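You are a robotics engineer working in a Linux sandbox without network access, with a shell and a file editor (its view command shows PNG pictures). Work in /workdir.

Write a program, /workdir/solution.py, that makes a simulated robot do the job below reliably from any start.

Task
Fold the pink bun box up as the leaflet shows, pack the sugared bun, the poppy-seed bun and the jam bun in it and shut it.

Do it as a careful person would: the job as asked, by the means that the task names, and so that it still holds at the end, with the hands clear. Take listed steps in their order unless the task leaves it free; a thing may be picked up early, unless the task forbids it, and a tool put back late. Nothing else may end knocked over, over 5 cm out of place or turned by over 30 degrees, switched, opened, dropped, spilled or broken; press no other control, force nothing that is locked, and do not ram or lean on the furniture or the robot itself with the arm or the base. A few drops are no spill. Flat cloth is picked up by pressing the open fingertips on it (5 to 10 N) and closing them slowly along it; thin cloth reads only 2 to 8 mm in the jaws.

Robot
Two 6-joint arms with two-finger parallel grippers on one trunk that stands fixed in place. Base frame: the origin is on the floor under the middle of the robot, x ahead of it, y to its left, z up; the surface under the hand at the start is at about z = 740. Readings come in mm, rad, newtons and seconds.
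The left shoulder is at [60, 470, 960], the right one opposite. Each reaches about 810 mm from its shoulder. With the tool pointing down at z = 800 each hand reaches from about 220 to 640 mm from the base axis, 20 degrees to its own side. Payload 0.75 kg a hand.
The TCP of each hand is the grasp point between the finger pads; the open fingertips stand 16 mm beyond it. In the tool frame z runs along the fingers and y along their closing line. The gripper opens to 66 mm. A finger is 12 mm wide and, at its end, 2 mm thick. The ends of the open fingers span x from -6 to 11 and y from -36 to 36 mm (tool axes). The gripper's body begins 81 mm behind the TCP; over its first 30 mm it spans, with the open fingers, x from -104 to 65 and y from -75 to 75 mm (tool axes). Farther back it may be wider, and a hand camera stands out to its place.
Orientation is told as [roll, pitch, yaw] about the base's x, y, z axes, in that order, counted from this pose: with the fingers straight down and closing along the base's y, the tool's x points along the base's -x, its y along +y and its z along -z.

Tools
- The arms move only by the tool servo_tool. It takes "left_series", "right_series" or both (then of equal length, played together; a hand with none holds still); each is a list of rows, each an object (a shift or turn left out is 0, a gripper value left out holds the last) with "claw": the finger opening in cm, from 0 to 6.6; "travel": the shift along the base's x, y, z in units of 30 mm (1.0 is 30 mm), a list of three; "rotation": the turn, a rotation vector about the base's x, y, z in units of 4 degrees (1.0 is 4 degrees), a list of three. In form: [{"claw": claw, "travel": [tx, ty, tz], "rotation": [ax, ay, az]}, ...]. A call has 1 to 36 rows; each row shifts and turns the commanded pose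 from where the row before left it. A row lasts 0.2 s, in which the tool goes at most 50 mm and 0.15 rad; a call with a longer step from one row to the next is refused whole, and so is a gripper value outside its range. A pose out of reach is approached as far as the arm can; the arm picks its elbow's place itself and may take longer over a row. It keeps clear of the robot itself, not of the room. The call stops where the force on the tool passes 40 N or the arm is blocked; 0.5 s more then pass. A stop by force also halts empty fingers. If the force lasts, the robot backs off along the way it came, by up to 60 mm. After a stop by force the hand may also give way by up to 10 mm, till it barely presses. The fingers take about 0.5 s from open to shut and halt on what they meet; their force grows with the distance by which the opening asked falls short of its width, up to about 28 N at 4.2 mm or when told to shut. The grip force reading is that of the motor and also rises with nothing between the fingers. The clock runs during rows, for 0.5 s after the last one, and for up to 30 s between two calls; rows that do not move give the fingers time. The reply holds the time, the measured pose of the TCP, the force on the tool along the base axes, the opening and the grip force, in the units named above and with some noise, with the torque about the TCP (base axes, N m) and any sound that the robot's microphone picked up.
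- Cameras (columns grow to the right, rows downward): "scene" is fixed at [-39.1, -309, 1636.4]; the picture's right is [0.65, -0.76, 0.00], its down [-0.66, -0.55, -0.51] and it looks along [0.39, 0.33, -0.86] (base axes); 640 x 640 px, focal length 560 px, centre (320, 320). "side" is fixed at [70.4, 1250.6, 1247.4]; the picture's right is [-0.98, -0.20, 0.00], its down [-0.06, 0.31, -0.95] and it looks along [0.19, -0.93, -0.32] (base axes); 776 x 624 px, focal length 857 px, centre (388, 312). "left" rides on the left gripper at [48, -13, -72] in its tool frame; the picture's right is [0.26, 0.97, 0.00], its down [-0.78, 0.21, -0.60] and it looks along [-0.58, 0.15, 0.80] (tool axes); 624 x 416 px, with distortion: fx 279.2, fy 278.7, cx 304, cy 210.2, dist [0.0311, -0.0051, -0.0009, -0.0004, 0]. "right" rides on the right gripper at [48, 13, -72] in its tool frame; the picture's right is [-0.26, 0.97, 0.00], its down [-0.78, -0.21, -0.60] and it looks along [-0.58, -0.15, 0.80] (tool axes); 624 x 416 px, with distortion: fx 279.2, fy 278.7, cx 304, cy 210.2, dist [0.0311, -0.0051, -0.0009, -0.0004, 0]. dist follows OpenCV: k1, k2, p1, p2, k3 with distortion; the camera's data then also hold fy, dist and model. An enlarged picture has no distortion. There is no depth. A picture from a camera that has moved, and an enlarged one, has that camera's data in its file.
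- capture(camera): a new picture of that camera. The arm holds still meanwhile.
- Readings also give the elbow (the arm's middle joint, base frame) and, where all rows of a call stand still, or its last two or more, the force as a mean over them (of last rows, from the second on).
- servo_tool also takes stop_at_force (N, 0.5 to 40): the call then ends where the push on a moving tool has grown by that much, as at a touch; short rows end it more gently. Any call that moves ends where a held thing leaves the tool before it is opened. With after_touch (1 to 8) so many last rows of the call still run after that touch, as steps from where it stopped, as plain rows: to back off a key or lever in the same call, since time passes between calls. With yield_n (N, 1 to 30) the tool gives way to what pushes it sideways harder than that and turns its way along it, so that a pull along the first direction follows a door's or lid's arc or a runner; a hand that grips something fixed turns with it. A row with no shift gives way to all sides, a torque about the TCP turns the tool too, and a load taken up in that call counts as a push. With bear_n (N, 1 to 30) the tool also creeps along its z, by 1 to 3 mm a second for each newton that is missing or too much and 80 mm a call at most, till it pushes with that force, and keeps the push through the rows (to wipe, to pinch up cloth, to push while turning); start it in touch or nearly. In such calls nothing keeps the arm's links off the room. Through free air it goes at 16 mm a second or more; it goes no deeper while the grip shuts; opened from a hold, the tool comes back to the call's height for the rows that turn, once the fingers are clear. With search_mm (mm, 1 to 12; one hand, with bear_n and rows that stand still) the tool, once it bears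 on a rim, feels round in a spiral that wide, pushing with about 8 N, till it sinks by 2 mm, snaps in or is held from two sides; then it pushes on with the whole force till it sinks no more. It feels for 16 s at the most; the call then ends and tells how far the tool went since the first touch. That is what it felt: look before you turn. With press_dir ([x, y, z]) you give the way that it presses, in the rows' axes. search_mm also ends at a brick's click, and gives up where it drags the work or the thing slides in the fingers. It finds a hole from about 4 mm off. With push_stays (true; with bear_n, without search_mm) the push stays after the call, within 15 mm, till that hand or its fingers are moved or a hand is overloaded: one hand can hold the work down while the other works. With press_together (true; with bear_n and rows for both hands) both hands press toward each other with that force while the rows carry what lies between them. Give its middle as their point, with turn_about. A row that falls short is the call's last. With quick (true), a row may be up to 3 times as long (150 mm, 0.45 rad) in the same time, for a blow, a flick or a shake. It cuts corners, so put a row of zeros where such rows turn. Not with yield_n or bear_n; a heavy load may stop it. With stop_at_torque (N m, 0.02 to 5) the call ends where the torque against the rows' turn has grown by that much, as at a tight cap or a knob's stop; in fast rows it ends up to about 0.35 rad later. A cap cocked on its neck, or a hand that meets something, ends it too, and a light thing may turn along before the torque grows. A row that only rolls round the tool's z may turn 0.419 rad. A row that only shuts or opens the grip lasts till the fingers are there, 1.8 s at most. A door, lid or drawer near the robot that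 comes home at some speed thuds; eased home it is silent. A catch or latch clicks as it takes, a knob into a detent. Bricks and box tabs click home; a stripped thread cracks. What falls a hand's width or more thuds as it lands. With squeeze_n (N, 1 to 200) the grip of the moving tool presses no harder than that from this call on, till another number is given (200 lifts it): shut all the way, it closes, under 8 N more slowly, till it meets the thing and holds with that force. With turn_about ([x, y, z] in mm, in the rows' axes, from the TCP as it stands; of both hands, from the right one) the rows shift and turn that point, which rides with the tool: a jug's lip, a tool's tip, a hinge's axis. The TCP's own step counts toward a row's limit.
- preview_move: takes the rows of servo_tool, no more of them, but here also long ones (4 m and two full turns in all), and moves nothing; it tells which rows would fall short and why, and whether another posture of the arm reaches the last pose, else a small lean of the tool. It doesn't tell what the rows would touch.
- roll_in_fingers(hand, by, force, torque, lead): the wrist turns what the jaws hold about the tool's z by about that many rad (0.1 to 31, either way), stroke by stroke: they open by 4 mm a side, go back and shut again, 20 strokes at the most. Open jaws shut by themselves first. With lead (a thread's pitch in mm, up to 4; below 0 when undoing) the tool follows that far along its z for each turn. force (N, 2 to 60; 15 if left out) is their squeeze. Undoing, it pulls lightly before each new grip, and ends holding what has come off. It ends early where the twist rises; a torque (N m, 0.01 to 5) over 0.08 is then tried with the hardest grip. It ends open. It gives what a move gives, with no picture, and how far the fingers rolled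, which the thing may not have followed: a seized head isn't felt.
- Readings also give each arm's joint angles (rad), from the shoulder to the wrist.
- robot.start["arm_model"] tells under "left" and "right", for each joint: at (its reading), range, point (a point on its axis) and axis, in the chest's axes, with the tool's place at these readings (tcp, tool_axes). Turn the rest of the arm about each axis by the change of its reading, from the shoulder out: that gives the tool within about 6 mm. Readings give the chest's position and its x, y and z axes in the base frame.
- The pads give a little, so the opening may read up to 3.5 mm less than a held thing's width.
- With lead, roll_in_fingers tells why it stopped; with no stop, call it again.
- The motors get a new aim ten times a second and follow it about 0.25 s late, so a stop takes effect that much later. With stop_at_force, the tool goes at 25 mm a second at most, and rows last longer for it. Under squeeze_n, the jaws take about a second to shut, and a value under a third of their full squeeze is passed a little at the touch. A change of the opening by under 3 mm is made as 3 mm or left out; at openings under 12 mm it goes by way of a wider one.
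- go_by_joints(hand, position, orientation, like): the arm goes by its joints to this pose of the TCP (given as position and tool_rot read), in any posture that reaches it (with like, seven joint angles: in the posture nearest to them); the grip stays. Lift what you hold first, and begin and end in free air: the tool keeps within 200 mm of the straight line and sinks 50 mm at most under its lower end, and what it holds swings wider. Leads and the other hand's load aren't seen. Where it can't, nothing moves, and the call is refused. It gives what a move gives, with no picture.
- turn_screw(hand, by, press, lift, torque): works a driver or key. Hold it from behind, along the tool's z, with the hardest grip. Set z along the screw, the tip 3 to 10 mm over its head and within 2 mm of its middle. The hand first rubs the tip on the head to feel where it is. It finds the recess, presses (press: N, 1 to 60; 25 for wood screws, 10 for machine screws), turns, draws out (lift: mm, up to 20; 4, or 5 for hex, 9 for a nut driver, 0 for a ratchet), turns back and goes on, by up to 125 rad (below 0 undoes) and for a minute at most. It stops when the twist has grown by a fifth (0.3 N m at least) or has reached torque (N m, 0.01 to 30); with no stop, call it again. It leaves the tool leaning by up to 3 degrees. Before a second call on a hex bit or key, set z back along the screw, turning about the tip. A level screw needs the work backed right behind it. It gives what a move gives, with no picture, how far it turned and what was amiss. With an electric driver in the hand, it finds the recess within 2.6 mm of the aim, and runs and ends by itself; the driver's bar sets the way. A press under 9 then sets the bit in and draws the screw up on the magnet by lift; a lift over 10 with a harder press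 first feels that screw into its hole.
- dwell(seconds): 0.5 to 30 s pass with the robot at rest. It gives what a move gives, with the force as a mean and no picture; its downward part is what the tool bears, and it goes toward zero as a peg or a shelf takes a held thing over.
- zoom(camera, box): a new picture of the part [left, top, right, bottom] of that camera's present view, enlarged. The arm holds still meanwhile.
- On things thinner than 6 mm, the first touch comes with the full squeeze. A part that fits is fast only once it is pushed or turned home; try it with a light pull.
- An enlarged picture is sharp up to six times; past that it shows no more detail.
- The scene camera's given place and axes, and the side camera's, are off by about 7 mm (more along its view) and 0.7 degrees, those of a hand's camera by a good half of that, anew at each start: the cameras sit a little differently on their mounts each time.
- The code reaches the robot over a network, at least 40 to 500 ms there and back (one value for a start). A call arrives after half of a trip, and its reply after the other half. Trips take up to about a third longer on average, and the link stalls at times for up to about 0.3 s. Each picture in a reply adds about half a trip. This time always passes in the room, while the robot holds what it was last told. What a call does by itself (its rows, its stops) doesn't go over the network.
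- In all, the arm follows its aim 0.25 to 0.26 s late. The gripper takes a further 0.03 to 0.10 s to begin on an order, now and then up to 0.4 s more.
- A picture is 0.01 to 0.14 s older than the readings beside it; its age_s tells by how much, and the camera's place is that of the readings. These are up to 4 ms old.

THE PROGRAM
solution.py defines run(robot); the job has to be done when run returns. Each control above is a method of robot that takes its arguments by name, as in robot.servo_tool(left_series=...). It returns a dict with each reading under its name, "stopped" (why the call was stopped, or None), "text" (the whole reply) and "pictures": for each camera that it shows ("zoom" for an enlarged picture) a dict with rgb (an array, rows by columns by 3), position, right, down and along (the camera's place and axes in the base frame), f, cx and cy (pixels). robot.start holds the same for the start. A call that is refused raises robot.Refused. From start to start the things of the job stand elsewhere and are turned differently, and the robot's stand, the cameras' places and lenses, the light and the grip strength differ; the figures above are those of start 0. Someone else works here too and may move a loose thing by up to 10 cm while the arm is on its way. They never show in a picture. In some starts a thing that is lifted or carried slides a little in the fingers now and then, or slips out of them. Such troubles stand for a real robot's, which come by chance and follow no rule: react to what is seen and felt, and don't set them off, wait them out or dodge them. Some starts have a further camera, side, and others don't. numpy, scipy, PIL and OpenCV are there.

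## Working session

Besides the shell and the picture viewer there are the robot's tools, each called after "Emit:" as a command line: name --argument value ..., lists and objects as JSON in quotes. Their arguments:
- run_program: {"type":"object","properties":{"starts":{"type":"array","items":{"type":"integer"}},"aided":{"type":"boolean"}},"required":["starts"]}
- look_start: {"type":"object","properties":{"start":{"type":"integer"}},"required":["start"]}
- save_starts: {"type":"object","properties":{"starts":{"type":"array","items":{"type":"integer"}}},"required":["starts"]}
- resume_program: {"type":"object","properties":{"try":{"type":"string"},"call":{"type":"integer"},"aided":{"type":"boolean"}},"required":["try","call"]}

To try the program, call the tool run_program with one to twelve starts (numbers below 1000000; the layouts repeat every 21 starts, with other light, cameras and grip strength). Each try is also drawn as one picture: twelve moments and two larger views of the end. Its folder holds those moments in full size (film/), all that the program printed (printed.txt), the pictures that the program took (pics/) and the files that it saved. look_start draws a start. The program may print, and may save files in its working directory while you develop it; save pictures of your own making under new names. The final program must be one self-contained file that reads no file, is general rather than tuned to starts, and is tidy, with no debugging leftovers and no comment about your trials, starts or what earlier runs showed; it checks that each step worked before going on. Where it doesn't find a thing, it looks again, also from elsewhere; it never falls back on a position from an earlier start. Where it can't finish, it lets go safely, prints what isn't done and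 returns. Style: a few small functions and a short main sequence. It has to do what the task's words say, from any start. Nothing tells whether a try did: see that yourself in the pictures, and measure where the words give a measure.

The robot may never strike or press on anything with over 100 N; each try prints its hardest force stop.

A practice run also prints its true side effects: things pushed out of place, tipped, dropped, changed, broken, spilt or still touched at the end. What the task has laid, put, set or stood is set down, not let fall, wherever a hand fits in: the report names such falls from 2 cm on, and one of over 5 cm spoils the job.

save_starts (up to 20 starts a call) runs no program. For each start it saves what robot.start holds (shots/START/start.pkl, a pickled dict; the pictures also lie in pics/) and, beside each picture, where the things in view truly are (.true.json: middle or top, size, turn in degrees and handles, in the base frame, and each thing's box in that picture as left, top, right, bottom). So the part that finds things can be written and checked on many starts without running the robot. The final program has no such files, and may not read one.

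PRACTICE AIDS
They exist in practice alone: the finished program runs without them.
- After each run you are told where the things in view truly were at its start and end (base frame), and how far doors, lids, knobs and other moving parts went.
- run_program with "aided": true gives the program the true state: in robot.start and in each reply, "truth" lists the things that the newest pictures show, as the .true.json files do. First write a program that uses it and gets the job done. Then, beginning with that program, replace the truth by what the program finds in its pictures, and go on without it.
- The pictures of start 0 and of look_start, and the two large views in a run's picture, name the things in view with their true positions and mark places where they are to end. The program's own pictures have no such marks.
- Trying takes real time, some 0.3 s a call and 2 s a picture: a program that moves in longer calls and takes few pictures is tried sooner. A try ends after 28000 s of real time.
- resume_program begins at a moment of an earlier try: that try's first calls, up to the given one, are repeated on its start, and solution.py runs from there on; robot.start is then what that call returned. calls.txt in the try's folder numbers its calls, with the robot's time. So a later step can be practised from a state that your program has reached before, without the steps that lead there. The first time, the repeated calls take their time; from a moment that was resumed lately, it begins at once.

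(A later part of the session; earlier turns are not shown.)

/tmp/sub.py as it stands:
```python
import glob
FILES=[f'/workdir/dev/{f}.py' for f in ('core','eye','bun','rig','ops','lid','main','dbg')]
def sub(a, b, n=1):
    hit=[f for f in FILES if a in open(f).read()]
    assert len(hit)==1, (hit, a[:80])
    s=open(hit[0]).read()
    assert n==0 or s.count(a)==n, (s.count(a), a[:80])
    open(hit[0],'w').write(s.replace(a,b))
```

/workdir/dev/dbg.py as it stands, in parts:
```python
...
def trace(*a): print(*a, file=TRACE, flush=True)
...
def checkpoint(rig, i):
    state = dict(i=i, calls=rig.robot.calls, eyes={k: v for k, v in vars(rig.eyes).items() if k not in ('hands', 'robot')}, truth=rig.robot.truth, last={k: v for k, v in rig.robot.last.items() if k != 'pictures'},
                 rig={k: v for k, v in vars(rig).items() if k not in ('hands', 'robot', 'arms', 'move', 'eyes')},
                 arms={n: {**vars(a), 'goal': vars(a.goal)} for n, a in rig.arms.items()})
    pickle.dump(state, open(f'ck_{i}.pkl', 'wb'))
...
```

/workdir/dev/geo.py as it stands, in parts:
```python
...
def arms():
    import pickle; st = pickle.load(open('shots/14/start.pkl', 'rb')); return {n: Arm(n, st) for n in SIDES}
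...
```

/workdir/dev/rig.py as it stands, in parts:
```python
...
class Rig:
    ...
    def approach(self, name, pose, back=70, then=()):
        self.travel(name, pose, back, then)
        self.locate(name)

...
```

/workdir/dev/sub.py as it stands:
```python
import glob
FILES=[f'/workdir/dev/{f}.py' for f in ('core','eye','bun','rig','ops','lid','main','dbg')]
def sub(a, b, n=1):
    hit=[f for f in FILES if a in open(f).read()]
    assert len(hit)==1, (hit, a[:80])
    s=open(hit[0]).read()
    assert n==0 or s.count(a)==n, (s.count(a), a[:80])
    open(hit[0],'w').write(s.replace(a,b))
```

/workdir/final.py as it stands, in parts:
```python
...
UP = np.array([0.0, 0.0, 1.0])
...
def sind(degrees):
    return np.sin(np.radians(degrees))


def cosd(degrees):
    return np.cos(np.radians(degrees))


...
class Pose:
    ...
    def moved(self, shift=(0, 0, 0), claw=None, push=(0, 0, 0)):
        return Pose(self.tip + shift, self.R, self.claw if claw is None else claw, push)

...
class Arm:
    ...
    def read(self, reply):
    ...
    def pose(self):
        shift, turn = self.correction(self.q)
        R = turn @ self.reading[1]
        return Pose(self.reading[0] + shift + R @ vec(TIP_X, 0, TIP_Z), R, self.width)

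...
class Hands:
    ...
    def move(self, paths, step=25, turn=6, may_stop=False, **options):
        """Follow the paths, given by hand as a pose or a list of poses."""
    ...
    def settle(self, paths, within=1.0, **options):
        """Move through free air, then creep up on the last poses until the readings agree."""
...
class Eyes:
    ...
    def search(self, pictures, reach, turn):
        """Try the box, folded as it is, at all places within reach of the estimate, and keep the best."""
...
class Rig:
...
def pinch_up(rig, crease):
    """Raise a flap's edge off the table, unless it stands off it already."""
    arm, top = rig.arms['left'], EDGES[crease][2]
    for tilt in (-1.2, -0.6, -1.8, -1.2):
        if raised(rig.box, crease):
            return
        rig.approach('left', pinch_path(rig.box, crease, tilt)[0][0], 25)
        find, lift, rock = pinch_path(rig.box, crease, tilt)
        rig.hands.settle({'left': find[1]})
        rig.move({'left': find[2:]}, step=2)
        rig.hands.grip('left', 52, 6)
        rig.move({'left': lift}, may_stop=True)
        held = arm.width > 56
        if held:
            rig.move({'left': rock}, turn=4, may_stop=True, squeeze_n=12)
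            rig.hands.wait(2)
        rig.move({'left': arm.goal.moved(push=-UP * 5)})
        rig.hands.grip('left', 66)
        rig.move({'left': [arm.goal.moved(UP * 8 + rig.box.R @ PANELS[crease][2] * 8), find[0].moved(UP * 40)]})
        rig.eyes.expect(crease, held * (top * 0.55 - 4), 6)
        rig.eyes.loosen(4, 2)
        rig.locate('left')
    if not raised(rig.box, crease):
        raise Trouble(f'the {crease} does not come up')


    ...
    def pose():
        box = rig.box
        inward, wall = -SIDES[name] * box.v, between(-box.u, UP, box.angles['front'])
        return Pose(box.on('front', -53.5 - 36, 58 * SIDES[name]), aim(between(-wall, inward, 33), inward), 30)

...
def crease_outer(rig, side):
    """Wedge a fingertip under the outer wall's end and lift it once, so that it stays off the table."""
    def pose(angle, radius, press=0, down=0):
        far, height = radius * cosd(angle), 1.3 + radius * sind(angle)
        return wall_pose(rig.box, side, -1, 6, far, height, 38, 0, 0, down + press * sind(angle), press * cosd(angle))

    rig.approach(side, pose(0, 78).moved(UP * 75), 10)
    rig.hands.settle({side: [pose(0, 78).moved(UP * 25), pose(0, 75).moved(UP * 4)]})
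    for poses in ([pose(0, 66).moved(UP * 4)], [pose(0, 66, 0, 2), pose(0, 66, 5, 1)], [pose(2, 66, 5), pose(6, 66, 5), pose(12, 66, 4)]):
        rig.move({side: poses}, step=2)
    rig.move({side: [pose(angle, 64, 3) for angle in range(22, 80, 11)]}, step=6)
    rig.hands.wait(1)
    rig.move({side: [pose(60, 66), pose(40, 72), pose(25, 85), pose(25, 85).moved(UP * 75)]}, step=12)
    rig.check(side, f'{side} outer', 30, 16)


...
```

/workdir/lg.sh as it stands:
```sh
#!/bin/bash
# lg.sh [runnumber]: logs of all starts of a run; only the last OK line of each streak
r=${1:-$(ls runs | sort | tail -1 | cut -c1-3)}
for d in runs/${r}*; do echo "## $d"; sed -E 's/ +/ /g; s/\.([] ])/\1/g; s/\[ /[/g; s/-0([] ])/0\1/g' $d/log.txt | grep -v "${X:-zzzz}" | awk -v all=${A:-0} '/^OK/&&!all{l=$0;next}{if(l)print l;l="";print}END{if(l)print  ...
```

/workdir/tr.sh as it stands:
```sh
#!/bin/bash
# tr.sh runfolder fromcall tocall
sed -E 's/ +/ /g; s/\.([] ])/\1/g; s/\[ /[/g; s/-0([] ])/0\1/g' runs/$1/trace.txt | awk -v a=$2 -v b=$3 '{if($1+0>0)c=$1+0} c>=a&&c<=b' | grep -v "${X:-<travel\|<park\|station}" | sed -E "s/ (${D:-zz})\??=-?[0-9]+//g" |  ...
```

Emit:
run_program --starts '[10,19,8,11,17,3]' --aided true

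```text
start 10: the program ran to its end; ended at 439 s after 261 calls; force stops 0; side effects: none; picture: runs/090_start10/film.png
truly, at the start (base frame, mm): pink bun box middle [320.0, 189.0, 741.0], turned -112.0 degrees; sugared bun middle [425.0, -267.0, 762.0], turned -126.0 degrees; pink bun box inside top [324.0, 188.0, 742.0], turned -112.0 degrees; poppy-seed bun middle [357.0, -216.0, 762.0], turned -57.0 degrees; jam bun middle [289.0, -165.0, 762.0], turned 14.0 degrees; bun platter middle [357.0, -216.0, 745.0], turned 54.0 degrees; pink bun box right inner wall middle [244.0, 1.0, 741.0], turned to 0.0 degrees (shut 90.0, open 0.0); pink bun box right outer wall middle [269.0, 62.0, 741.0], turned to -0.0 degrees (shut 90.0, open 0.0); pink bun box right front ear middle [196.0, 102.0, 741.0], turned to -0.0 degrees (shut 90.0, open 0.0); pink bun box right wall top middle [256.0, 31.0, 741.0], turned to 0.0 degrees (shut 90.0, open 0.0); pink bun box right back ear middle [349.0, 40.0, 741.0], turned to 0.0 degrees (shut 90.0, open 0.0); pink bun box front wall middle [242.0, 221.0, 741.0], turned to 0.0 degrees (shut 90.0, open 0.0); pink bun box right lid wing middle [432.0, 14.0, 741.0], turned to 0.0 degrees (shut 90.0, open 0.0); pink bun box back wall middle [399.0, 157.0, 741.0], turned to -0.0 degrees (shut 90.0, open 0.0); pink bun box lid middle [476.0, 126.0, 741.0], turned to -0.0 degrees (shut 90.0, open 0.0); pink bun box left front ear middle [291.0, 338.0, 741.0], turned to -0.0 degrees (shut 90.0, open 0.0)
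truly, at the end (base frame, mm): pink bun box middle [360.0, 187.0, 741.0], turned -93.0 degrees; sugared bun middle [425.0, -267.0, 762.0], turned -126.0 degrees; pink bun box inside top [364.0, 187.0, 742.0], turned -93.0 degrees; poppy-seed bun middle [357.0, -216.0, 762.0], turned -57.0 degrees; jam bun middle [289.0, -165.0, 762.0], turned 14.0 degrees; pink bun box left front ear middle [285.0, 318.0, 749.0], turned to 0.2 degrees (shut 90.0, open 0.0); pink bun box left inner wall middle [370.0, 390.0, 741.0], turned to -0.0 degrees (shut 90.0, open 0.0); pink bun box left wall top middle [369.0, 357.0, 741.0], turned to -0.0 degrees (shut 90.0, open 0.0); kefir jar lid middle [370.0, -482.0, 747.0], turned 90.0 degrees; pink bun box left outer wall middle [367.0, 324.0, 741.0], turned to 0.0 degrees (shut 90.0, open 0.0); kefir jar lid middle [370.0, -560.0, 747.0], turned 90.0 degrees; pink bun box left back ear middle [449.0, 308.0, 750.0], turned to 21.2 degrees (shut 90.0, open 0.0); kefir jar lid middle [452.0, -482.0, 747.0], turned 90.0 degrees; pink bun box front wall middle [277.0, 191.0, 749.0], turned to 15.6 degrees (shut 90.0, open 0.0); bun platter middle [357.0, -216.0, 745.0], turned 54.0 degrees; checked towel middle [319.0, 622.0, 760.0], its own corners [[289.0, 691.0, 741.0], [413.0, 641.0, 741.0], [435.0, 547.0, 741.0], [216.0, 602.0, 742.0]], 22% lying open
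truly, parts that move: pink bun box right inner wall turns from 90 (shut) to 0 (open) degrees: 0 at the start, -0.5 to 36.9 on the way, 15.9 at the end; pink bun box right outer wall turns from 90 (shut) to 0 (open) degrees: -0 at the start, -0.2 to 0.1 on the way, -0 at the end; pink bun box right front ear turns from 90 (shut) to 0 (open) degrees: -0 at the start, -0 to 0.3 on the way, 0.2 at the end; pink bun box right wall top turns from 90 (shut) to 0 (open) degrees: 0 at the start, -0.2 to 1.8 on the way, -0.1 at the end; pink bun box right back ear turns from 90 (shut) to 0 (open) degrees: 0 at the start, 0 to 47.7 on the way, 23 at the end; pink bun box front wall turns from 90 (shut) to 0 (open) degrees: 0 at the start, 0 to 36.1 on the way, 15.6 at the end; pink bun box right lid wing turns from 90 (shut) to 0 (open) degrees: 0 at the start, 0 to 0.4 on the way, 0.4 at the end; pink bun box back wall turns from 90 (shut) to 0 (open) degrees: -0 at the start, -0.2 to 0.2 on the way, -0 at the end

start 19: the program ran to its end; ended at 640 s after 404 calls; force stops 0; side effects: none; picture: runs/090_start19/film.png
truly, at the start (base frame, mm): pink bun box middle [432.0, 194.0, 741.0], turned -78.0 degrees; sugared bun middle [607.0, -232.0, 762.0], turned 172.0 degrees; pink bun box inside top [436.0, 195.0, 742.0], turned -78.0 degrees; poppy-seed bun middle [619.0, -148.0, 762.0], turned -118.0 degrees; jam bun middle [631.0, -64.0, 762.0], turned -48.0 degrees; kefir jar lid middle [520.0, -638.0, 747.0], turned 90.0 degrees; pink bun box front wall middle [349.0, 176.0, 741.0], turned to 0.0 degrees (shut 90.0, open 0.0); kefir maker middle [550.0, -810.0, 767.0], turned -90.0 degrees; pink bun box right front ear middle [377.0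, 52.0, 741.0], turned to -0.0 degrees (shut 90.0, open 0.0); kefir jar lid middle [520.0, -560.0, 747.0], turned 90.0 degrees; pink bun box left front ear middle [324.0, 301.0, 741.0], turned to -0.0 degrees (shut 90.0, open 0.0); kefir jar lid middle [602.0, -638.0, 747.0], turned 90.0 degrees; pink bun box right outer wall middle [461.0, 60.0, 741.0], turned to -0.0 degrees (shut 90.0, open 0.0); kefir jar lid middle [520.0, -482.0, 747.0], turned 90.0 degrees; pink bun box right wall top middle [468.0, 27.0, 741.0], turned to 0.0 degrees (shut 90.0, open 0.0); pink bun box left outer wall middle [403.0, 328.0, 741.0], turned to -0.0 degrees (shut 90.0, open 0.0)
truly, at the end (base frame, mm): pink bun box middle [364.0, 176.0, 741.0], turned -89.0 degrees; sugared bun middle [607.0, -232.0, 762.0], turned 172.0 degrees; pink bun box inside top [368.0, 176.0, 742.0], turned -89.0 degrees; poppy-seed bun middle [619.0, -148.0, 762.0], turned -118.0 degrees; jam bun middle [631.0, -64.0, 762.0], turned -48.0 degrees; pink bun box left front ear middle [303.0, 302.0, 770.0], turned to -12.5 degrees (shut 90.0, open 0.0); pink bun box left inner wall middle [362.0, 379.0, 741.0], turned to -0.0 degrees (shut 90.0, open 0.0); pink bun box left wall top middle [362.0, 346.0, 741.0], turned to -0.0 degrees (shut 90.0, open 0.0); pink bun box left outer wall middle [362.0, 313.0, 741.0], turned to 0.0 degrees (shut 90.0, open 0.0); pink bun box left back ear middle [446.0, 280.0, 765.0], turned to 90.2 degrees (shut 90.0, open 0.0); pink bun box front wall middle [310.0, 175.0, 772.0], turned to 88.5 degrees (shut 90.0, open 0.0); kefir jar lid middle [520.0, -482.0, 747.0], turned 90.0 degrees; checked towel middle [469.0, 622.0, 760.0], its own corners [[439.0, 691.0,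 741.0], [563.0, 641.0, 741.0], [585.0, 547.0, 741.0], [366.0, 602.0, 742.0]], 22% lying open; pink bun box left lid wing middle [531.0, 299.0, 741.0], turned to 0.4 degrees (shut 90.0, open 0.0); pink bun box back wall middle [449.0, 177.0, 741.0], turned to -0.0 degrees (shut 90.0, open 0.0); kefir jar lid middle [520.0, -560.0, 747.0], turned 90.0 degrees
truly, parts that move: pink bun box front wall turns from 90 (shut) to 0 (open) degrees: 0 at the start, 0 to 149.5 on the way, 88.5 at the end; pink bun box right front ear turns from 90 (shut) to 0 (open) degrees: -0 at the start, -28 to 171 on the way, 88.9 at the end; pink bun box left front ear turns from 90 (shut) to 0 (open) degrees: -0 at the start, -27.7 to -0 on the way, -12.5 at the end; pink bun box right outer wall turns from 90 (shut) to 0 (open) degrees: -0 at the start, -0.3 to 74.5 on the way, 37.3 at the end; pink bun box right wall top turns from 90 (shut) to 0 (open) degrees: 0 at the start, -0.5 to 20.3 on the way, 6.3 at the end; pink bun box left outer wall turns from 90 (shut) to 0 (open) degrees: -0 at the start, -0 to 0.4 on the way, 0 at the end; pink bun box left wall top turns from 90 (shut) to 0 (open) degrees: 0 at the start, 0 to 0 on the way, -0 at the end; pink bun box left inner wall turns from 90 (shut) to 0 (open) degrees: 0 at the start, 0 to 0 on the way, -0 at the end

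start 8: the program ran to its end; ended at 666 s after 368 calls; force stops 0; side effects: none; picture: runs/090_start8/film.png
truly, at the start (base frame, mm): pink bun box middle [264.0, 301.0, 741.0], turned -71.0 degrees; sugared bun middle [503.0, -137.0, 762.0], turned -79.0 degrees; pink bun box inside top [268.0, 302.0, 742.0], turned -71.0 degrees; poppy-seed bun middle [419.0, -153.0, 762.0], turned -9.0 degrees; jam bun middle [336.0, -170.0, 762.0], turned 61.0 degrees; bun platter middle [419.0, -153.0, 745.0], turned 101.0 degrees; pink bun box right inner wall middle [332.0, 109.0, 741.0], turned to 0.0 degrees (shut 90.0, open 0.0); pink bun box right wall top middle [321.0, 140.0, 741.0], turned to 0.0 degrees (shut 90.0, open 0.0); pink bun box right back ear middle [385.0, 208.0, 741.0], turned to 0.0 degrees (shut 90.0, open 0.0); pink bun box right outer wall middle [310.0, 171.0, 741.0], turned to -0.0 degrees (shut 90.0, open 0.0); pink bun box back wall middle [344.0, 329.0, 741.0], turned to -0.0 degrees (shut 90.0, open 0.0); pink bun box right front ear middle [228.0, 154.0, 741.0], turned to -0.0 degrees (shut 90.0, open 0.0); pink bun box right lid wing middle [464.0, 243.0, 741.0], turned to 0.0 degrees (shut 90.0, open 0.0); pink bun box lid middle [423.0, 356.0, 741.0], turned to -0.0 degrees (shut 90.0, open 0.0); pink bun box front wall middle [185.0, 273.0, 741.0], turned to 0.0 degrees (shut 90.0, open 0.0); pink bun box tuck flap middle [499.0, 383.0, 741.0], turned to -0.0 degrees (shut 90.0, open 0.0)
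truly, at the end (base frame, mm): pink bun box middle [366.0, 189.0, 741.0], turned -91.0 degrees; sugared bun middle [503.0, -137.0, 762.0], turned -79.0 degrees; pink bun box inside top [370.0, 189.0, 742.0], turned -91.0 degrees; poppy-seed bun middle [419.0, -153.0, 762.0], turned -9.0 degrees; jam bun middle [336.0, -170.0, 762.0], turned 61.0 degrees; pink bun box left front ear middle [308.0, 316.0, 770.0], turned to -12.5 degrees (shut 90.0, open 0.0); kefir jar lid middle [370.0, -432.0, 747.0], turned 90.0 degrees; pink bun box left inner wall middle [368.0, 392.0, 741.0], turned to -0.0 degrees (shut 90.0, open 0.0); pink bun box left wall top middle [368.0, 360.0, 741.0], turned to -0.0 degrees (shut 90.0, open 0.0); pink bun box left outer wall middle [367.0, 326.0, 741.0], turned to 0.0 degrees (shut 90.0, open 0.0); kefir jar lid middle [370.0, -510.0, 747.0], turned 90.0 degrees; kefir jar lid middle [452.0, -432.0, 747.0], turned 90.0 degrees; pink bun box front wall middle [312.0, 190.0, 772.0], turned to 89.0 degrees (shut 90.0, open 0.0); pink bun box left back ear middle [450.0, 290.0, 765.0], turned to 92.8 degrees (shut 90.0, open 0.0); kefir jar lid middle [452.0, -510.0, 747.0], turned 90.0 degrees; kefir jar lid middle [370.0, -588.0, 747.0], turned 90.0 degrees
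truly, parts that move: pink bun box right inner wall turns from 90 (shut) to 0 (open) degrees: 0 at the start, -0.6 to 155.8 on the way, 92.3 at the end; pink bun box right wall top turns from 90 (shut) to 0 (open) degrees: 0 at the start, -0.2 to 21.2 on the way, 7 at the end; pink bun box right back ear turns from 90 (shut) to 0 (open) degrees: 0 at the start, 0 to 167.9 on the way, 93.4 at the end; pink bun box right outer wall turns from 90 (shut) to 0 (open) degrees: -0 at the start, -0.1 to 78.5 on the way, 40.1 at the end; pink bun box back wall turns from 90 (shut) to 0 (open) degrees: -0 at the start, -0.1 to 0.1 on the way, -0 at the end; pink bun box right front ear turns from 90 (shut) to 0 (open) degrees: -0 at the start, -27.7 to 168 on the way, 87.9 at the end; pink bun box right lid wing turns from 90 (shut) to 0 (open) degrees: 0 at the start, 0 to 0.5 on the way, 0.4 at the end; pink bun box lid turns from 90 (shut) to 0 (open) degrees: -0 at the start, -0 to 0.1 on the way, 0 at the end

start 11: the program ran to its end; ended at 725 s after 407 calls; force stops 0; side effects: none; picture: runs/090_start11/film.png
truly, at the start (base frame, mm): pink bun box middle [328.0, 246.0, 741.0], turned -99.0 degrees; sugared bun middle [493.0, -21.0, 762.0], turned 63.0 degrees; pink bun box inside top [332.0, 246.0, 742.0], turned -99.0 degrees; poppy-seed bun middle [569.0, -60.0, 762.0], turned 133.0 degrees; jam bun middle [645.0, -99.0, 762.0], turned -157.0 degrees; kefir jar lid middle [420.0, -588.0, 747.0], turned 90.0 degrees; kefir maker middle [450.0, -760.0, 767.0], turned -90.0 degrees; kefir jar lid middle [502.0, -588.0, 747.0], turned 90.0 degrees; kefir jar lid middle [420.0, -510.0, 747.0], turned 90.0 degrees; kefir jar lid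 middle [502.0, -510.0, 747.0], turned 90.0 degrees; pink bun box left outer wall middle [348.0, 382.0, 741.0], turned to -0.0 degrees (shut 90.0, open 0.0); pink bun box left back ear middle [429.0, 359.0, 741.0], turned to 0.0 degrees (shut 90.0, open 0.0); pink bun box back wall middle [412.0, 234.0, 741.0], turned to -0.0 degrees (shut 90.0, open 0.0); kefir jar lid middle [420.0, -432.0, 747.0], turned 90.0 degrees; pink bun box left wall top middle [353.0, 415.0, 741.0], turned to 0.0 degrees (shut 90.0, open 0.0); pink bun box left front ear middle [265.0, 384.0, 741.0], turned to -0.0 degrees (shut 90.0, open 0.0)
truly, at the end (base frame, mm): pink bun box middle [360.0, 210.0, 741.0], turned -95.0 degrees; sugared bun middle [493.0, -21.0, 762.0], turned 63.0 degrees; pink bun box inside top [364.0, 210.0, 742.0], turned -95.0 degrees; poppy-seed bun middle [569.0, -60.0, 762.0], turned 133.0 degrees; jam bun middle [645.0, -99.0, 762.0], turned -157.0 degrees; pink bun box left front ear middle [310.0, 342.0, 770.0], turned to -14.1 degrees (shut 90.0, open 0.0); pink bun box left inner wall middle [379.0, 413.0, 741.0], turned to -0.0 degrees (shut 90.0, open 0.0); pink bun box left wall top middle [376.0, 380.0, 741.0], turned to -0.0 degrees (shut 90.0, open 0.0); pink bun box left outer wall middle [372.0, 347.0, 741.0], turned to 0.0 degrees (shut 90.0, open 0.0); kefir jar lid middle [420.0, -432.0, 747.0], turned 90.0 degrees; pink bun box front wall middle [304.0, 216.0, 772.0], turned to 85.5 degrees (shut 90.0, open 0.0); pink bun box left back ear middle [452.0, 304.0, 765.0], turned to 93.2 degrees (shut 90.0, open 0.0); kefir jar lid middle [420.0, -510.0, 747.0], turned 90.0 degrees; kefir jar lid middle [502.0, -432.0, 747.0], turned 90.0 degrees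; kefir jar lid middle [420.0, -588.0, 747.0], turned 90.0 degrees; kefir jar lid middle [502.0, -510.0, 747.0], turned 90.0 degrees
truly, parts that move: pink bun box left outer wall turns from 90 (shut) to 0 (open) degrees: -0 at the start, -0 to 0.3 on the way, 0 at the end; pink bun box left back ear turns from 90 (shut) to 0 (open) degrees: 0 at the start, 0 to 167.7 on the way, 93.2 at the end; pink bun box back wall turns from 90 (shut) to 0 (open) degrees: -0 at the start, -0.1 to 0.1 on the way, -0 at the end; pink bun box left wall top turns from 90 (shut) to 0 (open) degrees: 0 at the start, 0 to 0 on the way, -0 at the end; pink bun box left front ear turns from 90 (shut) to 0 (open) degrees: -0 at the start, -30.6 to 0.1 on the way, -14.1 at the end; pink bun box front wall turns from 90 (shut) to 0 (open) degrees: 0 at the start, 0 to 151.1 on the way, 85.5 at the end; pink bun box right front ear turns from 90 (shut) to 0 (open) degrees: -0 at the start, -30.6 to 172 on the way, 89.7 at the end; pink bun box right outer wall turns from 90 (shut) to 0 (open) degrees: -0 at the start, -0.2 to 75.9 on the way, 29.2 at the end

start 17: the program ran to its end; ended at 315 s after 197 calls; force stops 1, the hardest at 40 N; side effects: none; picture: runs/090_start17/film.png
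truly, at the start (base frame, mm): pink bun box middle [292.0, 184.0, 741.0], turned -72.0 degrees; sugared bun middle [419.0, -98.0, 762.0], turned 16.0 degrees; pink bun box inside top [296.0, 185.0, 742.0], turned -72.0 degrees; poppy-seed bun middle [442.0, -180.0, 762.0], turned 86.0 degrees; jam bun middle [465.0, -262.0, 762.0], turned 156.0 degrees; pink bun box right outer wall middle [335.0, 54.0, 741.0], turned to -0.0 degrees (shut 90.0, open 0.0); pink bun box back wall middle [372.0, 210.0, 741.0], turned to -0.0 degrees (shut 90.0, open 0.0); pink bun box right back ear middle [410.0, 89.0, 741.0], turned to 0.0 degrees (shut 90.0, open 0.0); pink bun box right wall top middle [345.0, 22.0, 741.0], turned to 0.0 degrees (shut 90.0, open 0.0); pink bun box front wall middle [212.0, 157.0, 741.0], turned to 0.0 degrees (shut 90.0, open 0.0); pink bun box right front ear middle [253.0, 37.0, 741.0], turned to -0.0 degrees (shut 90.0, open 0.0); pink bun box right inner wall middle [356.0, -9.0, 741.0], turned to 0.0 degrees (shut 90.0, open 0.0); pink bun box lid middle [451.0, 237.0, 741.0], turned to -0.0 degrees (shut 90.0, open 0.0); pink bun box right lid wing middle [490.0, 122.0, 741.0], turned to 0.0 degrees (shut 90.0, open 0.0); pink bun box left outer wall middle [249.0, 314.0, 741.0], turned to -0.0 degrees (shut 90.0, open 0.0); pink bun box left back ear middle [331.0, 330.0, 741.0], turned to 0.0 degrees (shut 90.0, open 0.0)
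truly, at the end (base frame, mm): pink bun box middle [351.0, 215.0, 741.0], turned -90.0 degrees; sugared bun middle [419.0, -98.0, 762.0], turned 16.0 degrees; pink bun box inside top [355.0, 215.0, 742.0], turned -90.0 degrees; poppy-seed bun middle [442.0, -180.0, 762.0], turned 86.0 degrees; jam bun middle [465.0, -262.0, 762.0], turned 156.0 degrees; pink bun box left front ear middle [268.0, 342.0, 745.0], turned to 0.2 degrees (shut 90.0, open 0.0); pink bun box left wall top middle [350.0, 386.0, 741.0], turned to -0.1 degrees (shut 90.0, open 0.0); pink bun box left inner wall middle [350.0, 418.0, 741.0], turned to -0.1 degrees (shut 90.0, open 0.0); pink bun box left outer wall middle [351.0, 352.0, 741.0], turned to 0.1 degrees (shut 90.0, open 0.0); kefir jar lid middle [370.0, -482.0, 747.0], turned 90.0 degrees; pink bun box left back ear middle [433.0, 342.0, 748.0], turned to 18.0 degrees (shut 90.0, open 0.0); kefir jar lid middle [370.0, -560.0, 747.0], turned 90.0 degrees; kefir jar lid middle [452.0, -482.0, 747.0], turned 90.0 degrees; pink bun box front wall middle [267.0, 215.0, 745.0], turned to 7.2 degrees (shut 90.0, open 0.0); checked towel middle [319.0, 622.0, 760.0], its own corners [[289.0, 691.0, 741.0], [413.0, 641.0, 741.0], [435.0, 547.0, 741.0], [216.0, 602.0, 742.0]], 22% lying open; kefir jar lid middle [452.0, -560.0, 747.0], turned 90.0 degrees
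truly, parts that move: pink bun box right outer wall turns from 90 (shut) to 0 (open) degrees: -0 at the start, -0.2 to 0.4 on the way, 0.1 at the end; pink bun box back wall turns from 90 (shut) to 0 (open) degrees: -0 at the start, -0.2 to 0.1 on the way, 0 at the end; pink bun box right back ear turns from 90 (shut) to 0 (open) degrees: 0 at the start, 0 to 17.5 on the way, 17.5 at the end; pink bun box right wall top turns from 90 (shut) to 0 (open) degrees: 0 at the start, -1.9 to 1.7 on the way, -1.2 at the end; pink bun box front wall turns from 90 (shut) to 0 (open) degrees: 0 at the start, 0 to 7.2 on the way, 7.2 at the end; pink bun box right front ear turns from 90 (shut) to 0 (open) degrees: -0 at the start, -0 to 0.3 on the way, 0.3 at the end; pink bun box right inner wall turns from 90 (shut) to 0 (open) degrees: 0 at the start, -0.4 to 36.8 on the way, 13 at the end; pink bun box lid turns from 90 (shut) to 0 (open) degrees: -0 at the start, -0 to 0.2 on the way, 0 at the end

start 3: the program ran to its end; ended at 417 s after 244 calls; force stops 0; side effects: none; picture: runs/090_start3/film.png
truly, at the start (base frame, mm): pink bun box middle [382.0, 265.0, 741.0], turned -87.0 degrees; sugared bun middle [379.0, -98.0, 762.0], turned 72.0 degrees; pink bun box inside top [386.0, 265.0, 742.0], turned -87.0 degrees; poppy-seed bun middle [460.0, -124.0, 762.0], turned 142.0 degrees; jam bun middle [541.0, -149.0, 762.0], turned -148.0 degrees; pink bun box front wall middle [298.0, 261.0, 741.0], turned to 0.0 degrees (shut 90.0, open 0.0); pink bun box back wall middle [466.0, 269.0, 741.0], turned to -0.0 degrees (shut 90.0, open 0.0); pink bun box left outer wall middle [375.0, 402.0, 741.0], turned to -0.0 degrees (shut 90.0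, open 0.0); pink bun box left front ear middle [293.0, 388.0, 741.0], turned to -0.0 degrees (shut 90.0, open 0.0); pink bun box right outer wall middle [388.0, 128.0, 741.0], turned to -0.0 degrees (shut 90.0, open 0.0); pink bun box right front ear middle [305.0, 134.0, 741.0], turned to -0.0 degrees (shut 90.0, open 0.0); pink bun box left back ear middle [459.0, 396.0, 741.0], turned to 0.0 degrees (shut 90.0, open 0.0); pink bun box left wall top middle [374.0, 435.0, 741.0], turned to 0.0 degrees (shut 90.0, open 0.0); pink bun box right back ear middle [471.0, 142.0, 741.0], turned to 0.0 degrees (shut 90.0, open 0.0); pink bun box right wall top middle [390.0, 95.0, 741.0], turned to 0.0 degrees (shut 90.0, open 0.0); pink bun box lid middle [550.0, 273.0, 741.0], turned to -0.0 degrees (shut 90.0, open 0.0)
truly, at the end (base frame, mm): pink bun box middle [367.0, 226.0, 741.0], turned -90.0 degrees; sugared bun middle [379.0, -98.0, 762.0], turned 72.0 degrees; pink bun box inside top [371.0, 226.0, 742.0], turned -90.0 degrees; poppy-seed bun middle [460.0, -124.0, 762.0], turned 142.0 degrees; jam bun middle [541.0, -149.0, 762.0], turned -148.0 degrees; pink bun box left front ear middle [286.0, 354.0, 747.0], turned to 0.2 degrees (shut 90.0, open 0.0); pink bun box left wall top middle [368.0, 397.0, 741.0], turned to -0.0 degrees (shut 90.0, open 0.0); pink bun box left inner wall middle [368.0, 430.0, 741.0], turned to 0.0 degrees (shut 90.0, open 0.0); pink bun box left outer wall middle [368.0, 363.0, 741.0], turned to 0.0 degrees (shut 90.0, open 0.0); kefir jar lid middle [420.0, -432.0, 747.0], turned 90.0 degrees; kefir jar lid middle [420.0, -510.0, 747.0], turned 90.0 degrees; pink bun box front wall middle [284.0, 227.0, 747.0], turned to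 12.2 degrees (shut 90.0, open 0.0); pink bun box left back ear middle [451.0, 352.0, 750.0], turned to 21.6 degrees (shut 90.0, open 0.0); kefir jar lid middle [502.0, -432.0, 747.0], turned 90.0 degrees; kefir jar lid middle [420.0, -588.0, 747.0], turned 90.0 degrees; kefir jar lid middle [502.0, -510.0, 747.0], turned 90.0 degrees
truly, parts that move: pink bun box front wall turns from 90 (shut) to 0 (open) degrees: 0 at the start, 0 to 30.3 on the way, 12.2 at the end; pink bun box back wall turns from 90 (shut) to 0 (open) degrees: -0 at the start, -0.1 to 0.1 on the way, -0 at the end; pink bun box left outer wall turns from 90 (shut) to 0 (open) degrees: -0 at the start, -0 to 0.1 on the way, 0 at the end; pink bun box left front ear turns from 90 (shut) to 0 (open) degrees: -0 at the start, -0 to 0.2 on the way, 0.2 at the end; pink bun box right outer wall turns from 90 (shut) to 0 (open) degrees: -0 at the start, -0.2 to 0.2 on the way, -0 at the end; pink bun box right front ear turns from 90 (shut) to 0 (open) degrees: -0 at the start, -0 to -0 on the way, 0 at the end; pink bun box left back ear turns from 90 (shut) to 0 (open) degrees: 0 at the start, 0 to 45.7 on the way, 21.6 at the end; pink bun box left wall top turns from 90 (shut) to 0 (open) degrees: 0 at the start, 0 to 0 on the way, -0 at the end
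```

```bash
cd /workdir; X='look<locate<approach' W=170 ./lg.sh 090
```

```text
## runs/090_start10
 search<survey [316 190 -22] err[-4 1 0] 
OK 0 c=32 t=44 [320 189 741] -22 t0 | err[-1 1 0] [353 176 0] [345 50 0]
 STOP 247 row 4 (left hand): the held thing left the tool; the commanded pose is now the [-2 2 -1] [1 0 0]
 TROUBLE 247 move<pinch_up<lift_edges stopped in row 4 (left hand): the held thing left the tool; the commanded pose is now the measured one | [360 187 741] -3 t0 front=1
OK 1 c=261 t=439 [360 187 741] -3 t0 front=16 lbe=21 rbe?=23 ri?=16 | err[-1 0 0] 
lution.py", line 1714, in run
 log(f'OK {i} c={robot.calls} t={robot.t:.0f}', robot.folds(), '|', errs(rig), *([rig.flat_place, rig.packing_place] if i == 0 else [])); checkpoint(rig, i)
 ~~~~~~~~~~^^^^^^^^
 File "solution.py", line 1701, in checkpoint
 pickle.dump(state, open(f'ck_{i}.pkl', 'wb'))
 ~~~~~~~~~~~^^^^^^^^^^^^^^^^^^^^^^^^^^^^^^^^^^
_pickle.PicklingError: Can't pickle <class '<run_path>.Trouble'>: import of module '<run_path>' failed

## runs/090_start11
 search<survey [324 234 -6] err[-4 -12 3] 
 7 look<survey right False 27 / 27 err[-3 -8 -2] 
OK 1 c=212 t=372 [354 211 741] -4 t0 front=8 lbe=24 rbe?=19 ri?=13 | err[-1 -4 -1] 
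 231 look<check<sweep_over<fold_front left False 45 / 92 err[-2 -4 1] lfe+14 rfe+14
OK 5 c=325 t=576 [355 212 741] -5 t0 front=86 lbe=93 lfe=-14 rbe?=95 rfe?=90 ri?=14 | err[3 -3 1] lbe-4 lfe+14
 TROUBLE 364 check<crease_outer<crease_side the right outer does not stay folded | [356 212 741] -5 t0 front=86 lbe=93 lfe=-14 rbe?=95 rfe=90 rt=5 ri=73
OK 6 c=407 t=724 [360 210 741] -5 t0 front=86 lbe=93 lfe=-14 rbe?=95 rfe?=90 ro?=29 rt?=8 ri?=88 | err[-3 -1 -1] lfe+14
lution.py", line 1714, in run
 log(f'OK {i} c={robot.calls} t={robot.t:.0f}', robot.folds(), '|', errs(rig), *([rig.flat_place, rig.packing_place] if i == 0 else [])); checkpoint(rig, i)
 ~~~~~~~~~~^^^^^^^^
 File "solution.py", line 1701, in checkpoint
 pickle.dump(state, open(f'ck_{i}.pkl', 'wb'))
 ~~~~~~~~~~~^^^^^^^^^^^^^^^^^^^^^^^^^^^^^^^^^^
_pickle.PicklingError: Can't pickle <class '<run_path>.Trouble'>: import of module '<run_path>' failed

## runs/090_start17
 search<survey [284 178 18] err[-8 -6 0] 
OK 0 c=36 t=48 [292 184 741] 18 t0 | err[-1 -1 0] [353 210 0] [338 66 0]
 STOP 53 row 4 (left hand): the force on the tool passed its limit at 40 N (the readings [2 -1 0] [1 2 0]
 TROUBLE 53 move<drag<arrange stopped in row 4 (left hand): the force on the tool passed its limit at 40 N (the readings are from after the stop); the commanded pose is n
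 STOP 134 row 5 (left hand): the held thing left the tool; the commanded pose is now the [0 0 0] [-1 0 0]
 TROUBLE 134 move<pinch_up<lift_edges stopped in row 5 (left hand): the held thing left the tool; the commanded pose is now the measured one | [348 206 741] 2 t0 rt=-2 ri
OK 1 c=197 t=314 [351 215 741] 0 t0 front=7 lbe=18 rbe?=18 ri?=13 | err[1 1 0] 
lution.py", line 1714, in run
 log(f'OK {i} c={robot.calls} t={robot.t:.0f}', robot.folds(), '|', errs(rig), *([rig.flat_place, rig.packing_place] if i == 0 else [])); checkpoint(rig, i)
 ~~~~~~~~~~^^^^^^^^
 File "solution.py", line 1701, in checkpoint
 pickle.dump(state, open(f'ck_{i}.pkl', 'wb'))
 ~~~~~~~~~~~^^^^^^^^^^^^^^^^^^^^^^^^^^^^^^^^^^
_pickle.PicklingError: Can't pickle <class '<run_path>.Trouble'>: import of module '<run_path>' failed

## runs/090_start19
 search<survey [436 198 12] err[4 4 0] 
OK 5 c=283 t=454 [372 182 741] 0 t0 front=89 lbe=90 lfe=-13 rbe?=92 rfe?=89 ri?=17 | err[-1 1 1] lfe+13
 TROUBLE 326 check<crease_outer<crease_side the right outer does not stay folded | [372 181 741] -1 t0 front=89 lbe=90 lfe=-12 rbe?=92 rfe=89 rt=5 ri=73
OK 6 c=404 t=640 [364 176 741] 1 t0 front=88 lbe=90 lfe=-12 rbe?=92 rfe?=89 ro?=37 rt?=6 ri?=92 | err[-5 0 0] lfe+13
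lution.py", line 1714, in run
 log(f'OK {i} c={robot.calls} t={robot.t:.0f}', robot.folds(), '|', errs(rig), *([rig.flat_place, rig.packing_place] if i == 0 else [])); checkpoint(rig, i)
 ~~~~~~~~~~^^^^^^^^
 File "solution.py", line 1701, in checkpoint
 pickle.dump(state, open(f'ck_{i}.pkl', 'wb'))
 ~~~~~~~~~~~^^^^^^^^^^^^^^^^^^^^^^^^^^^^^^^^^^
_pickle.PicklingError: Can't pickle <class '<run_path>.Trouble'>: import of module '<run_path>' failed

## runs/090_start3
 search<survey [368 262 2] err[-14 -3 -1] 
OK 0 c=40 t=52 [382 265 741] 3 t0 | err[-4 1 -1] [353 210 0] [345 50 0]
 STOP 230 row 4 (left hand): the held thing left the tool; the commanded pose is now the [1 -1 -1] [1 0 0]
 TROUBLE 230 move<pinch_up<lift_edges stopped in row 4 (left hand): the held thing left the tool; the commanded pose is now the measured one | [367 226 741] 0 t0 front=12
OK 1 c=244 t=417 [367 226 741] 0 t0 front=12 lbe=22 rbe?=26 ri?=17 | err[-6 0 -1] 
lution.py", line 1714, in run
 log(f'OK {i} c={robot.calls} t={robot.t:.0f}', robot.folds(), '|', errs(rig), *([rig.flat_place, rig.packing_place] if i == 0 else [])); checkpoint(rig, i)
 ~~~~~~~~~~^^^^^^^^
 File "solution.py", line 1701, in checkpoint
 pickle.dump(state, open(f'ck_{i}.pkl', 'wb'))
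 ~~~~~~~~~~~^^^^^^^^^^^^^^^^^^^^^^^^^^^^^^^^^^
_pickle.PicklingError: Can't pickle <class '<run_path>.Trouble'>: import of module '<run_path>' failed

## runs/090_start8
 search<survey [232 290 16] err[-32 -11 -3] 
 7 look<survey right False 18 / 18 err[0 -2 -4] 
OK 5 c=298 t=535 [362 192 741] -1 t0 front=89 lbe=93 lfe=-13 rbe?=94 rfe?=88 ri?=16 | err[3 1 1] lfe+12
 TROUBLE 330 check<crease_outer<crease_side the right outer does not stay folded | [363 192 741] -1 t0 front=89 lbe=93 lfe=-12 rbe?=93 rfe=88 rt=6 ri=73
OK 6 c=368 t=666 [366 189 741] -1 t0 front=89 lbe=93 lfe=-12 rbe?=93 rfe?=88 ro?=40 rt?=7 ri?=92 | err[0 2 0] lfe+12
lution.py", line 1714, in run
 log(f'OK {i} c={robot.calls} t={robot.t:.0f}', robot.folds(), '|', errs(rig), *([rig.flat_place, rig.packing_place] if i == 0 else [])); checkpoint(rig, i)
 ~~~~~~~~~~^^^^^^^^
 File "solution.py", line 1701, in checkpoint
 pickle.dump(state, open(f'ck_{i}.pkl', 'wb'))
 ~~~~~~~~~~~^^^^^^^^^^^^^^^^^^^^^^^^^^^^^^^^^^
_pickle.PicklingError: Can't pickle <class '<run_path>.Trouble'>: import of module '<run_path>' failed
```

```bash
cd /workdir; python3 - <<'E'
exec(open('/workdir/dev/sub.py').read())
sub("'arms', 'move', 'eyes')}","'arms', 'move', 'eyes', 'trouble')}")
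sub("rig.move({'left': arm.goal.moved(push=-UP * 5)})","rig.move({'left': arm.goal.moved(push=-UP * 5)}, may_stop=True)")
E
export D='front|back|lbe|lfe|rbe|rfe'; for s in 8 19 11; do grep -A7 "look<locate<approach<crease_outer.*True" runs/090_start$s/trace.txt | grep -v "settle\|check" | sed -E 's/ +/ /g; s/\.([] ])/\1/g; s/\[ /[/g; s/-0([] ])/0\1/g;s/<crease_side//' | sed -E "s/ (${D})\??=-?[0-9]+//g" | cut -c1-150; done; ./tr.sh 090_start17 46 54
```

```text
 321 look<locate<approach<crease_outer right True 207 / 208 err[2 1 0] lfe+12 rfe+5
 323 crease_outer r tip[5 -147 25] off[-1 -2 -1] F[-2 -5 1] w66.0 | [363 192 741] -1 t0 rt=9 ri=93
 324 crease_outer r tip[7 -144 24] off[1 1 3] F[0 -7 3] w66.0 | [363 192 741] -1 t0 rt=7 ri=144
 325 crease_outer r tip[2 -140 35] off[-4 4 0] F[1 -1 -1] w65.7 | [363 192 741] -1 t0 rt=10 ri=111
 326 crease_outer r tip[3 -96 78] off[-3 -1 -6] F[-2 -2 -1] w65.7 | [363 192 741] -1 t0 rt=9 ri=92
 328 crease_outer r tip[7 -156 134] off[1 1 1] F[1 1 0] w65.7 | [363 192 741] -1 t0 rt=6 ri=73
--
 353 look<locate<approach<crease_outer right True 177 / 194 err[1 0 0] lfe+12 rfe+5 rt+4
 355 crease_outer r tip[7 -146 25] off[1 -1 -1] F[0 0 0] w66.0 | [364 191 741] -1 t0 rt=8 ri=95
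 356 crease_outer r tip[6 -146 21] off[0 0 -1] F[-1 -6 2] w66.0 | [364 191 741] -1 t0 rt=7 ri=92
 357 crease_outer r tip[6 -145 32] off[0 0 -3] F[4 -1 -1] w66.0 | [364 191 741] -1 t0 ro=10 rt=7 ri=92
 358 crease_outer r tip[6 -93 86] off[0 1 2] F[2 3 4] w65.3 | [364 191 741] -1 t0 ro=78 rt=7 ri=92
 360 crease_outer r tip[6 -157 133] off[0 0 0] F[-2 -3 0] w65.7 | [364 191 741] -1 t0 ro=40 rt=7 ri=92
 314 look<locate<approach<crease_outer right True 194 / 196 err[-3 0 0] lfe+13
 319 crease_outer r tip[6 -146 24] off[0 -1 -2] F[1 -1 0] w66.1 | [372 181 741] 0 t0 rt=9 ri=97
 320 crease_outer r tip[7 -146 23] off[1 0 2] F[-1 -5 2] w66.1 | [372 181 741] 0 t0 rt=7 ri=121
 321 crease_outer r tip[-2 -139 35] off[-8 5 0] F[0 -1 -1] w66.1 | [372 181 741] -1 t0 rt=10 ri=112
--
 385 look<locate<approach<crease_outer right True 196 / 197 err[-4 -1 0] lfe+13
 391 crease_outer r tip[8 -146 27] off[2 0 2] F[-1 0 0] w65.7 | [363 176 741] 0 t0 rt=5 ri=92
 392 crease_outer r tip[8 -145 21] off[2 0 -1] F[1 -4 0] w65.7 | [363 176 741] 1 t0 rt=5 ri=92
 352 look<locate<approach<crease_outer right True 193 / 195 err[0 -1 -1] lfe+14
 357 crease_outer r tip[6 -147 25] off[0 -1 -1] F[-3 -5 1] w66.0 | [356 212 741] -5 t0 rt=9 ri=101
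 358 crease_outer r tip[6 -145 24] off[0 1 2] F[2 -6 6] w66.0 | [356 212 741] -5 t0 rt=5 ri=148
 359 crease_outer r tip[1 -142 35] off[-5 2 0] F[0 0 -2] w65.8 | [356 212 741] -5 t0 rt=10 ri=105
--
 391 look<locate<approach<crease_outer right True 165 / 174 err[-1 -3 0] lfe+14 rt+4
 394 crease_outer r tip[7 -147 24] off[1 -1 -1] F[1 -1 -1] w65.9 | [358 211 741] -6 t0 rt=7 ri=83
 395 crease_outer r tip[7 -145 21] off[1 0 -1] F[1 -6 3] w65.9 | [358 211 741] -6 t0 rt=6 ri=87
 396 crease_outer r tip[6 -144 31] off[0 0 -4] F[3 -1 -3] w66.0 | [358 212 741] -6 t0 ro=9 rt=7 ri=87
 397 crease_outer r tip[12 -94 86] off[6 0 2] F[0 -1 4] w65.8 | [358 212 741] -5 t0 ro=76 rt=9 ri=87
 399 crease_outer r tip[6 -154 133] off[0 3 0] F[2 3 0] w65.8 | [358 212 741] -5 t0 ro=29 rt=8 ri=88
 48 look<locate<approach<drag right True 72 / 86 err[-2 -1 0] 
 49 settle<drag<arrange l tip[30 84 10] off[0 0 -1] F[0 -1 0] w13.9 r tip[30 -85 9] off[0 -1 -1] F[-5 -4 0] w13.4 | [292 184 741] 18 t0 
 50 settle<drag<arrange r tip[32 -84 9] off[2 0 -1] F[6 4 -2] w13.4 | [292 184 741] 18 t0 
 51 settle<drag<arrange r tip[30 -84 10] off[0 0 0] F[4 4 -1] w13.4 | [292 184 741] 18 t0 
 52 drag<arrange<lift_edges l tip[29 85 5] off[-1 1 0] F[-2 6 14] w13.9 r tip[31 -85 4] off[1 -1 0] F[2 0 5] w13.4 | [292 184 741] 18 t0 
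 STOP 53 row 4 (left hand): the force on the tool passed its limit at 40 N (the readings [2 -1 0] [1 2 0]
 TROUBLE 53 move<drag<arrange stopped in row 4 (left hand): the force on the tool passed its limit at 40 N (the readings are from after the stop); the commanded pose is now the mea | [297 184 741] 18 t0 
```

```bash
cd /workdir; python3 - <<'E'
exec(open('/workdir/dev/sub.py').read())
sub('''    def pose(angle, radius, press=0, down=0):
        far, height = radius * cosd(angle), 1.3 + radius * sind(angle)
''','''    def pose(angle, radius, press=0, down=0):
        far, height = radius * cosd(angle), level + radius * sind(angle)
''')
sub('''    rig.approach(side, pose(0, 78).moved(UP * 75), 10)
    rig.hands.settle({side: [pose(0, 78).moved(UP * 25), pose(0, 75).moved(UP * 4)]})
    for poses in ([pose(0, 66).moved(UP * 4)], [pose(0, 66, 0, 2), pose(0, 66, 5, 1)], [pose(2, 66, 5), pose(6, 66, 5), pose(12, 66, 4)]):
        rig.move({side: poses}, step=2)
''','''    level = 1.3
    rig.approach(side, pose(0, 78).moved(UP * 75), 10)
    rig.hands.settle({side: [pose(0, 76).moved(UP * 25), pose(0, 74).moved(UP * 3)]})
    rig.move({side: pose(0, 73, 0, 4)}, step=2)
    level += rig.arms[side].pose().tip[2] - pose(0, 73).tip[2]
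    rig.move({side: [pose(0, 72, 3, 2), pose(0, 66, 5, 2)]}, step=1.5)
    rig.move({side: [pose(2, 66, 5), pose(6, 66, 5), pose(12, 66, 4)]}, step=2)
''')
E
cat > dev/pinstat.py <<'E'
import glob,re,sys
for d in sorted(sum((glob.glob(f'/workdir/runs/{r}*') for r in sys.argv[1:]),[])):
    L=open(d+'/trace.txt').read().split('\n'); out=[]
    for i,l in enumerate(L):
        if 'grip<pinch_up' in l and 'pinch_up<' in L[i-1] and 'grip' not in L[i-1]:
            m=re.search(r'tip\[\s*(-?\d+)\.?\s+(-?\d+)\.?\s+(-?\d+)',l); u,v,z=map(int,m.groups()); w=float(re.search(r' w([\d.]+)',l).group(1))
            F=re.search(r'F\[(.*?)\]',l).group(1).replace('.','').split()
            if int(F[2])<10: continue
            k='front' if u<-60 else 'rbe' if u>50 and v<0 else 'lbe' if u>50 else 'ri' if v<0 else 'li'
            g=lambda s:(re.search(rf' {k}\??=(-?\d+)',s) or [0,'0'])[1]
            nxt=[x for x in L[i+1:i+4] if 'pinch_up<' in x and 'STOP' not in x and 'grip' not in x][:2]
            e=[x for x in L[:i] if 'look<locate<approach<pinch' in x][-1]; e=re.search(r'err\[(.*?)\]',e).group(1).replace('.','').split()
            out.append(f"{k}({e[k!='front']}) {g(l)} w{w:.0f}>"+'>'.join(g(x) for x in nxt))
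    print(d[-11:],' | '.join(out))
E
python3 dev/pinstat.py 088 090
```

```text
088_start10 lbe(1) 0 w63>5>46 | rbe(-1) 0 w64>5>0 | rbe(-2) 2 w66>7>45 | ri(-2) 0 w66>3>36 | front(-0) 0 w63>4>29 | li(0) 0 w64>3>32 | li(0) 13 w64>13>0
088_start19 lbe(-1) 0 w62>5>13 | rbe(-2) 0 w65>6>3 | rbe(-4) 3 w66>8>46 | ri(-4) 0 w65>3>0 | ri(-4) 0 w65>3>37 | front(-4) 0 w65>5>30 | li(-2) 0 w64>3>31
/088_start2 lbe(5) 0 w62>5>18 | rbe(3) 0 w65>6>7 | rbe(2) 6 w65>11>50 | ri(2) 0 w66>3>36 | front(2) 0 w63>4>0 | front(2) 0 w63>4>0 | front(2) 0 w65>5>30 | li(5) 0 w63>4>30
/088_start8 lbe(-1) 0 w62>5>17 | rbe(-2) 0 w65>5>3 | rbe(-4) 3 w66>8>46 | ri(-4) 0 w66>2>36 | front(1) 0 w63>0>0 | front(2) 0 w61>4>8 | front(2) 7 w60>11>36 | li(0) 0 w65>2>28
090_start10 ri(-1) 0 w66>3>0 | ri(-1) 0 w65>4>37 | rbe(-1) 0 w66>6>6 | rbe(-0) 6 w64>10>48 | front(1) 0 w62>4>6 | front(-0) 7 w61>11>36 | lbe(1) 0 w62>5>45
090_start11 ri(-6) 0 w66>3>36 | rbe(-7) 0 w66>6>2 | rbe(-6) 4 w66>8>19 | front(-1) 0 w62>4>8 | lbe(-4) 0 w61>6>4 | lbe(-4) 8 w61>13>52
090_start17 ri(-1) 0 w66>3>36 | rbe(-0) 0 w65>6>18 | front(1) 0 w63>4>7 | lbe(1) 0 w62>5>18
090_start19 ri(-2) 0 w66>4>38 | rbe(-3) 0 w65>6>10 | front(-3) 0 w66>6>30 | lbe(-1) 0 w61>5>18
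/090_start3 ri(-1) 0 w66>3>38 | rbe(-2) 0 w66>6>7 | rbe(-1) 8 w65>13>52 | front(-4) 0 w65>4>0 | front(-5) 0 w62>0>0 | front(-4) 0 w62>5>30 | lbe(-1) 0 w62>5>2 | lbe(-0) 2 w62>6>46
/090_start8 ri(-2) 0 w65>3>36 | rbe(-3) 0 w65>6>15 | front(2) 0 w62>4>0 | front(1) 0 w61>4>0 | front(1) 0 w61>5>30 | lbe(-0) 0 w62>5>37
```

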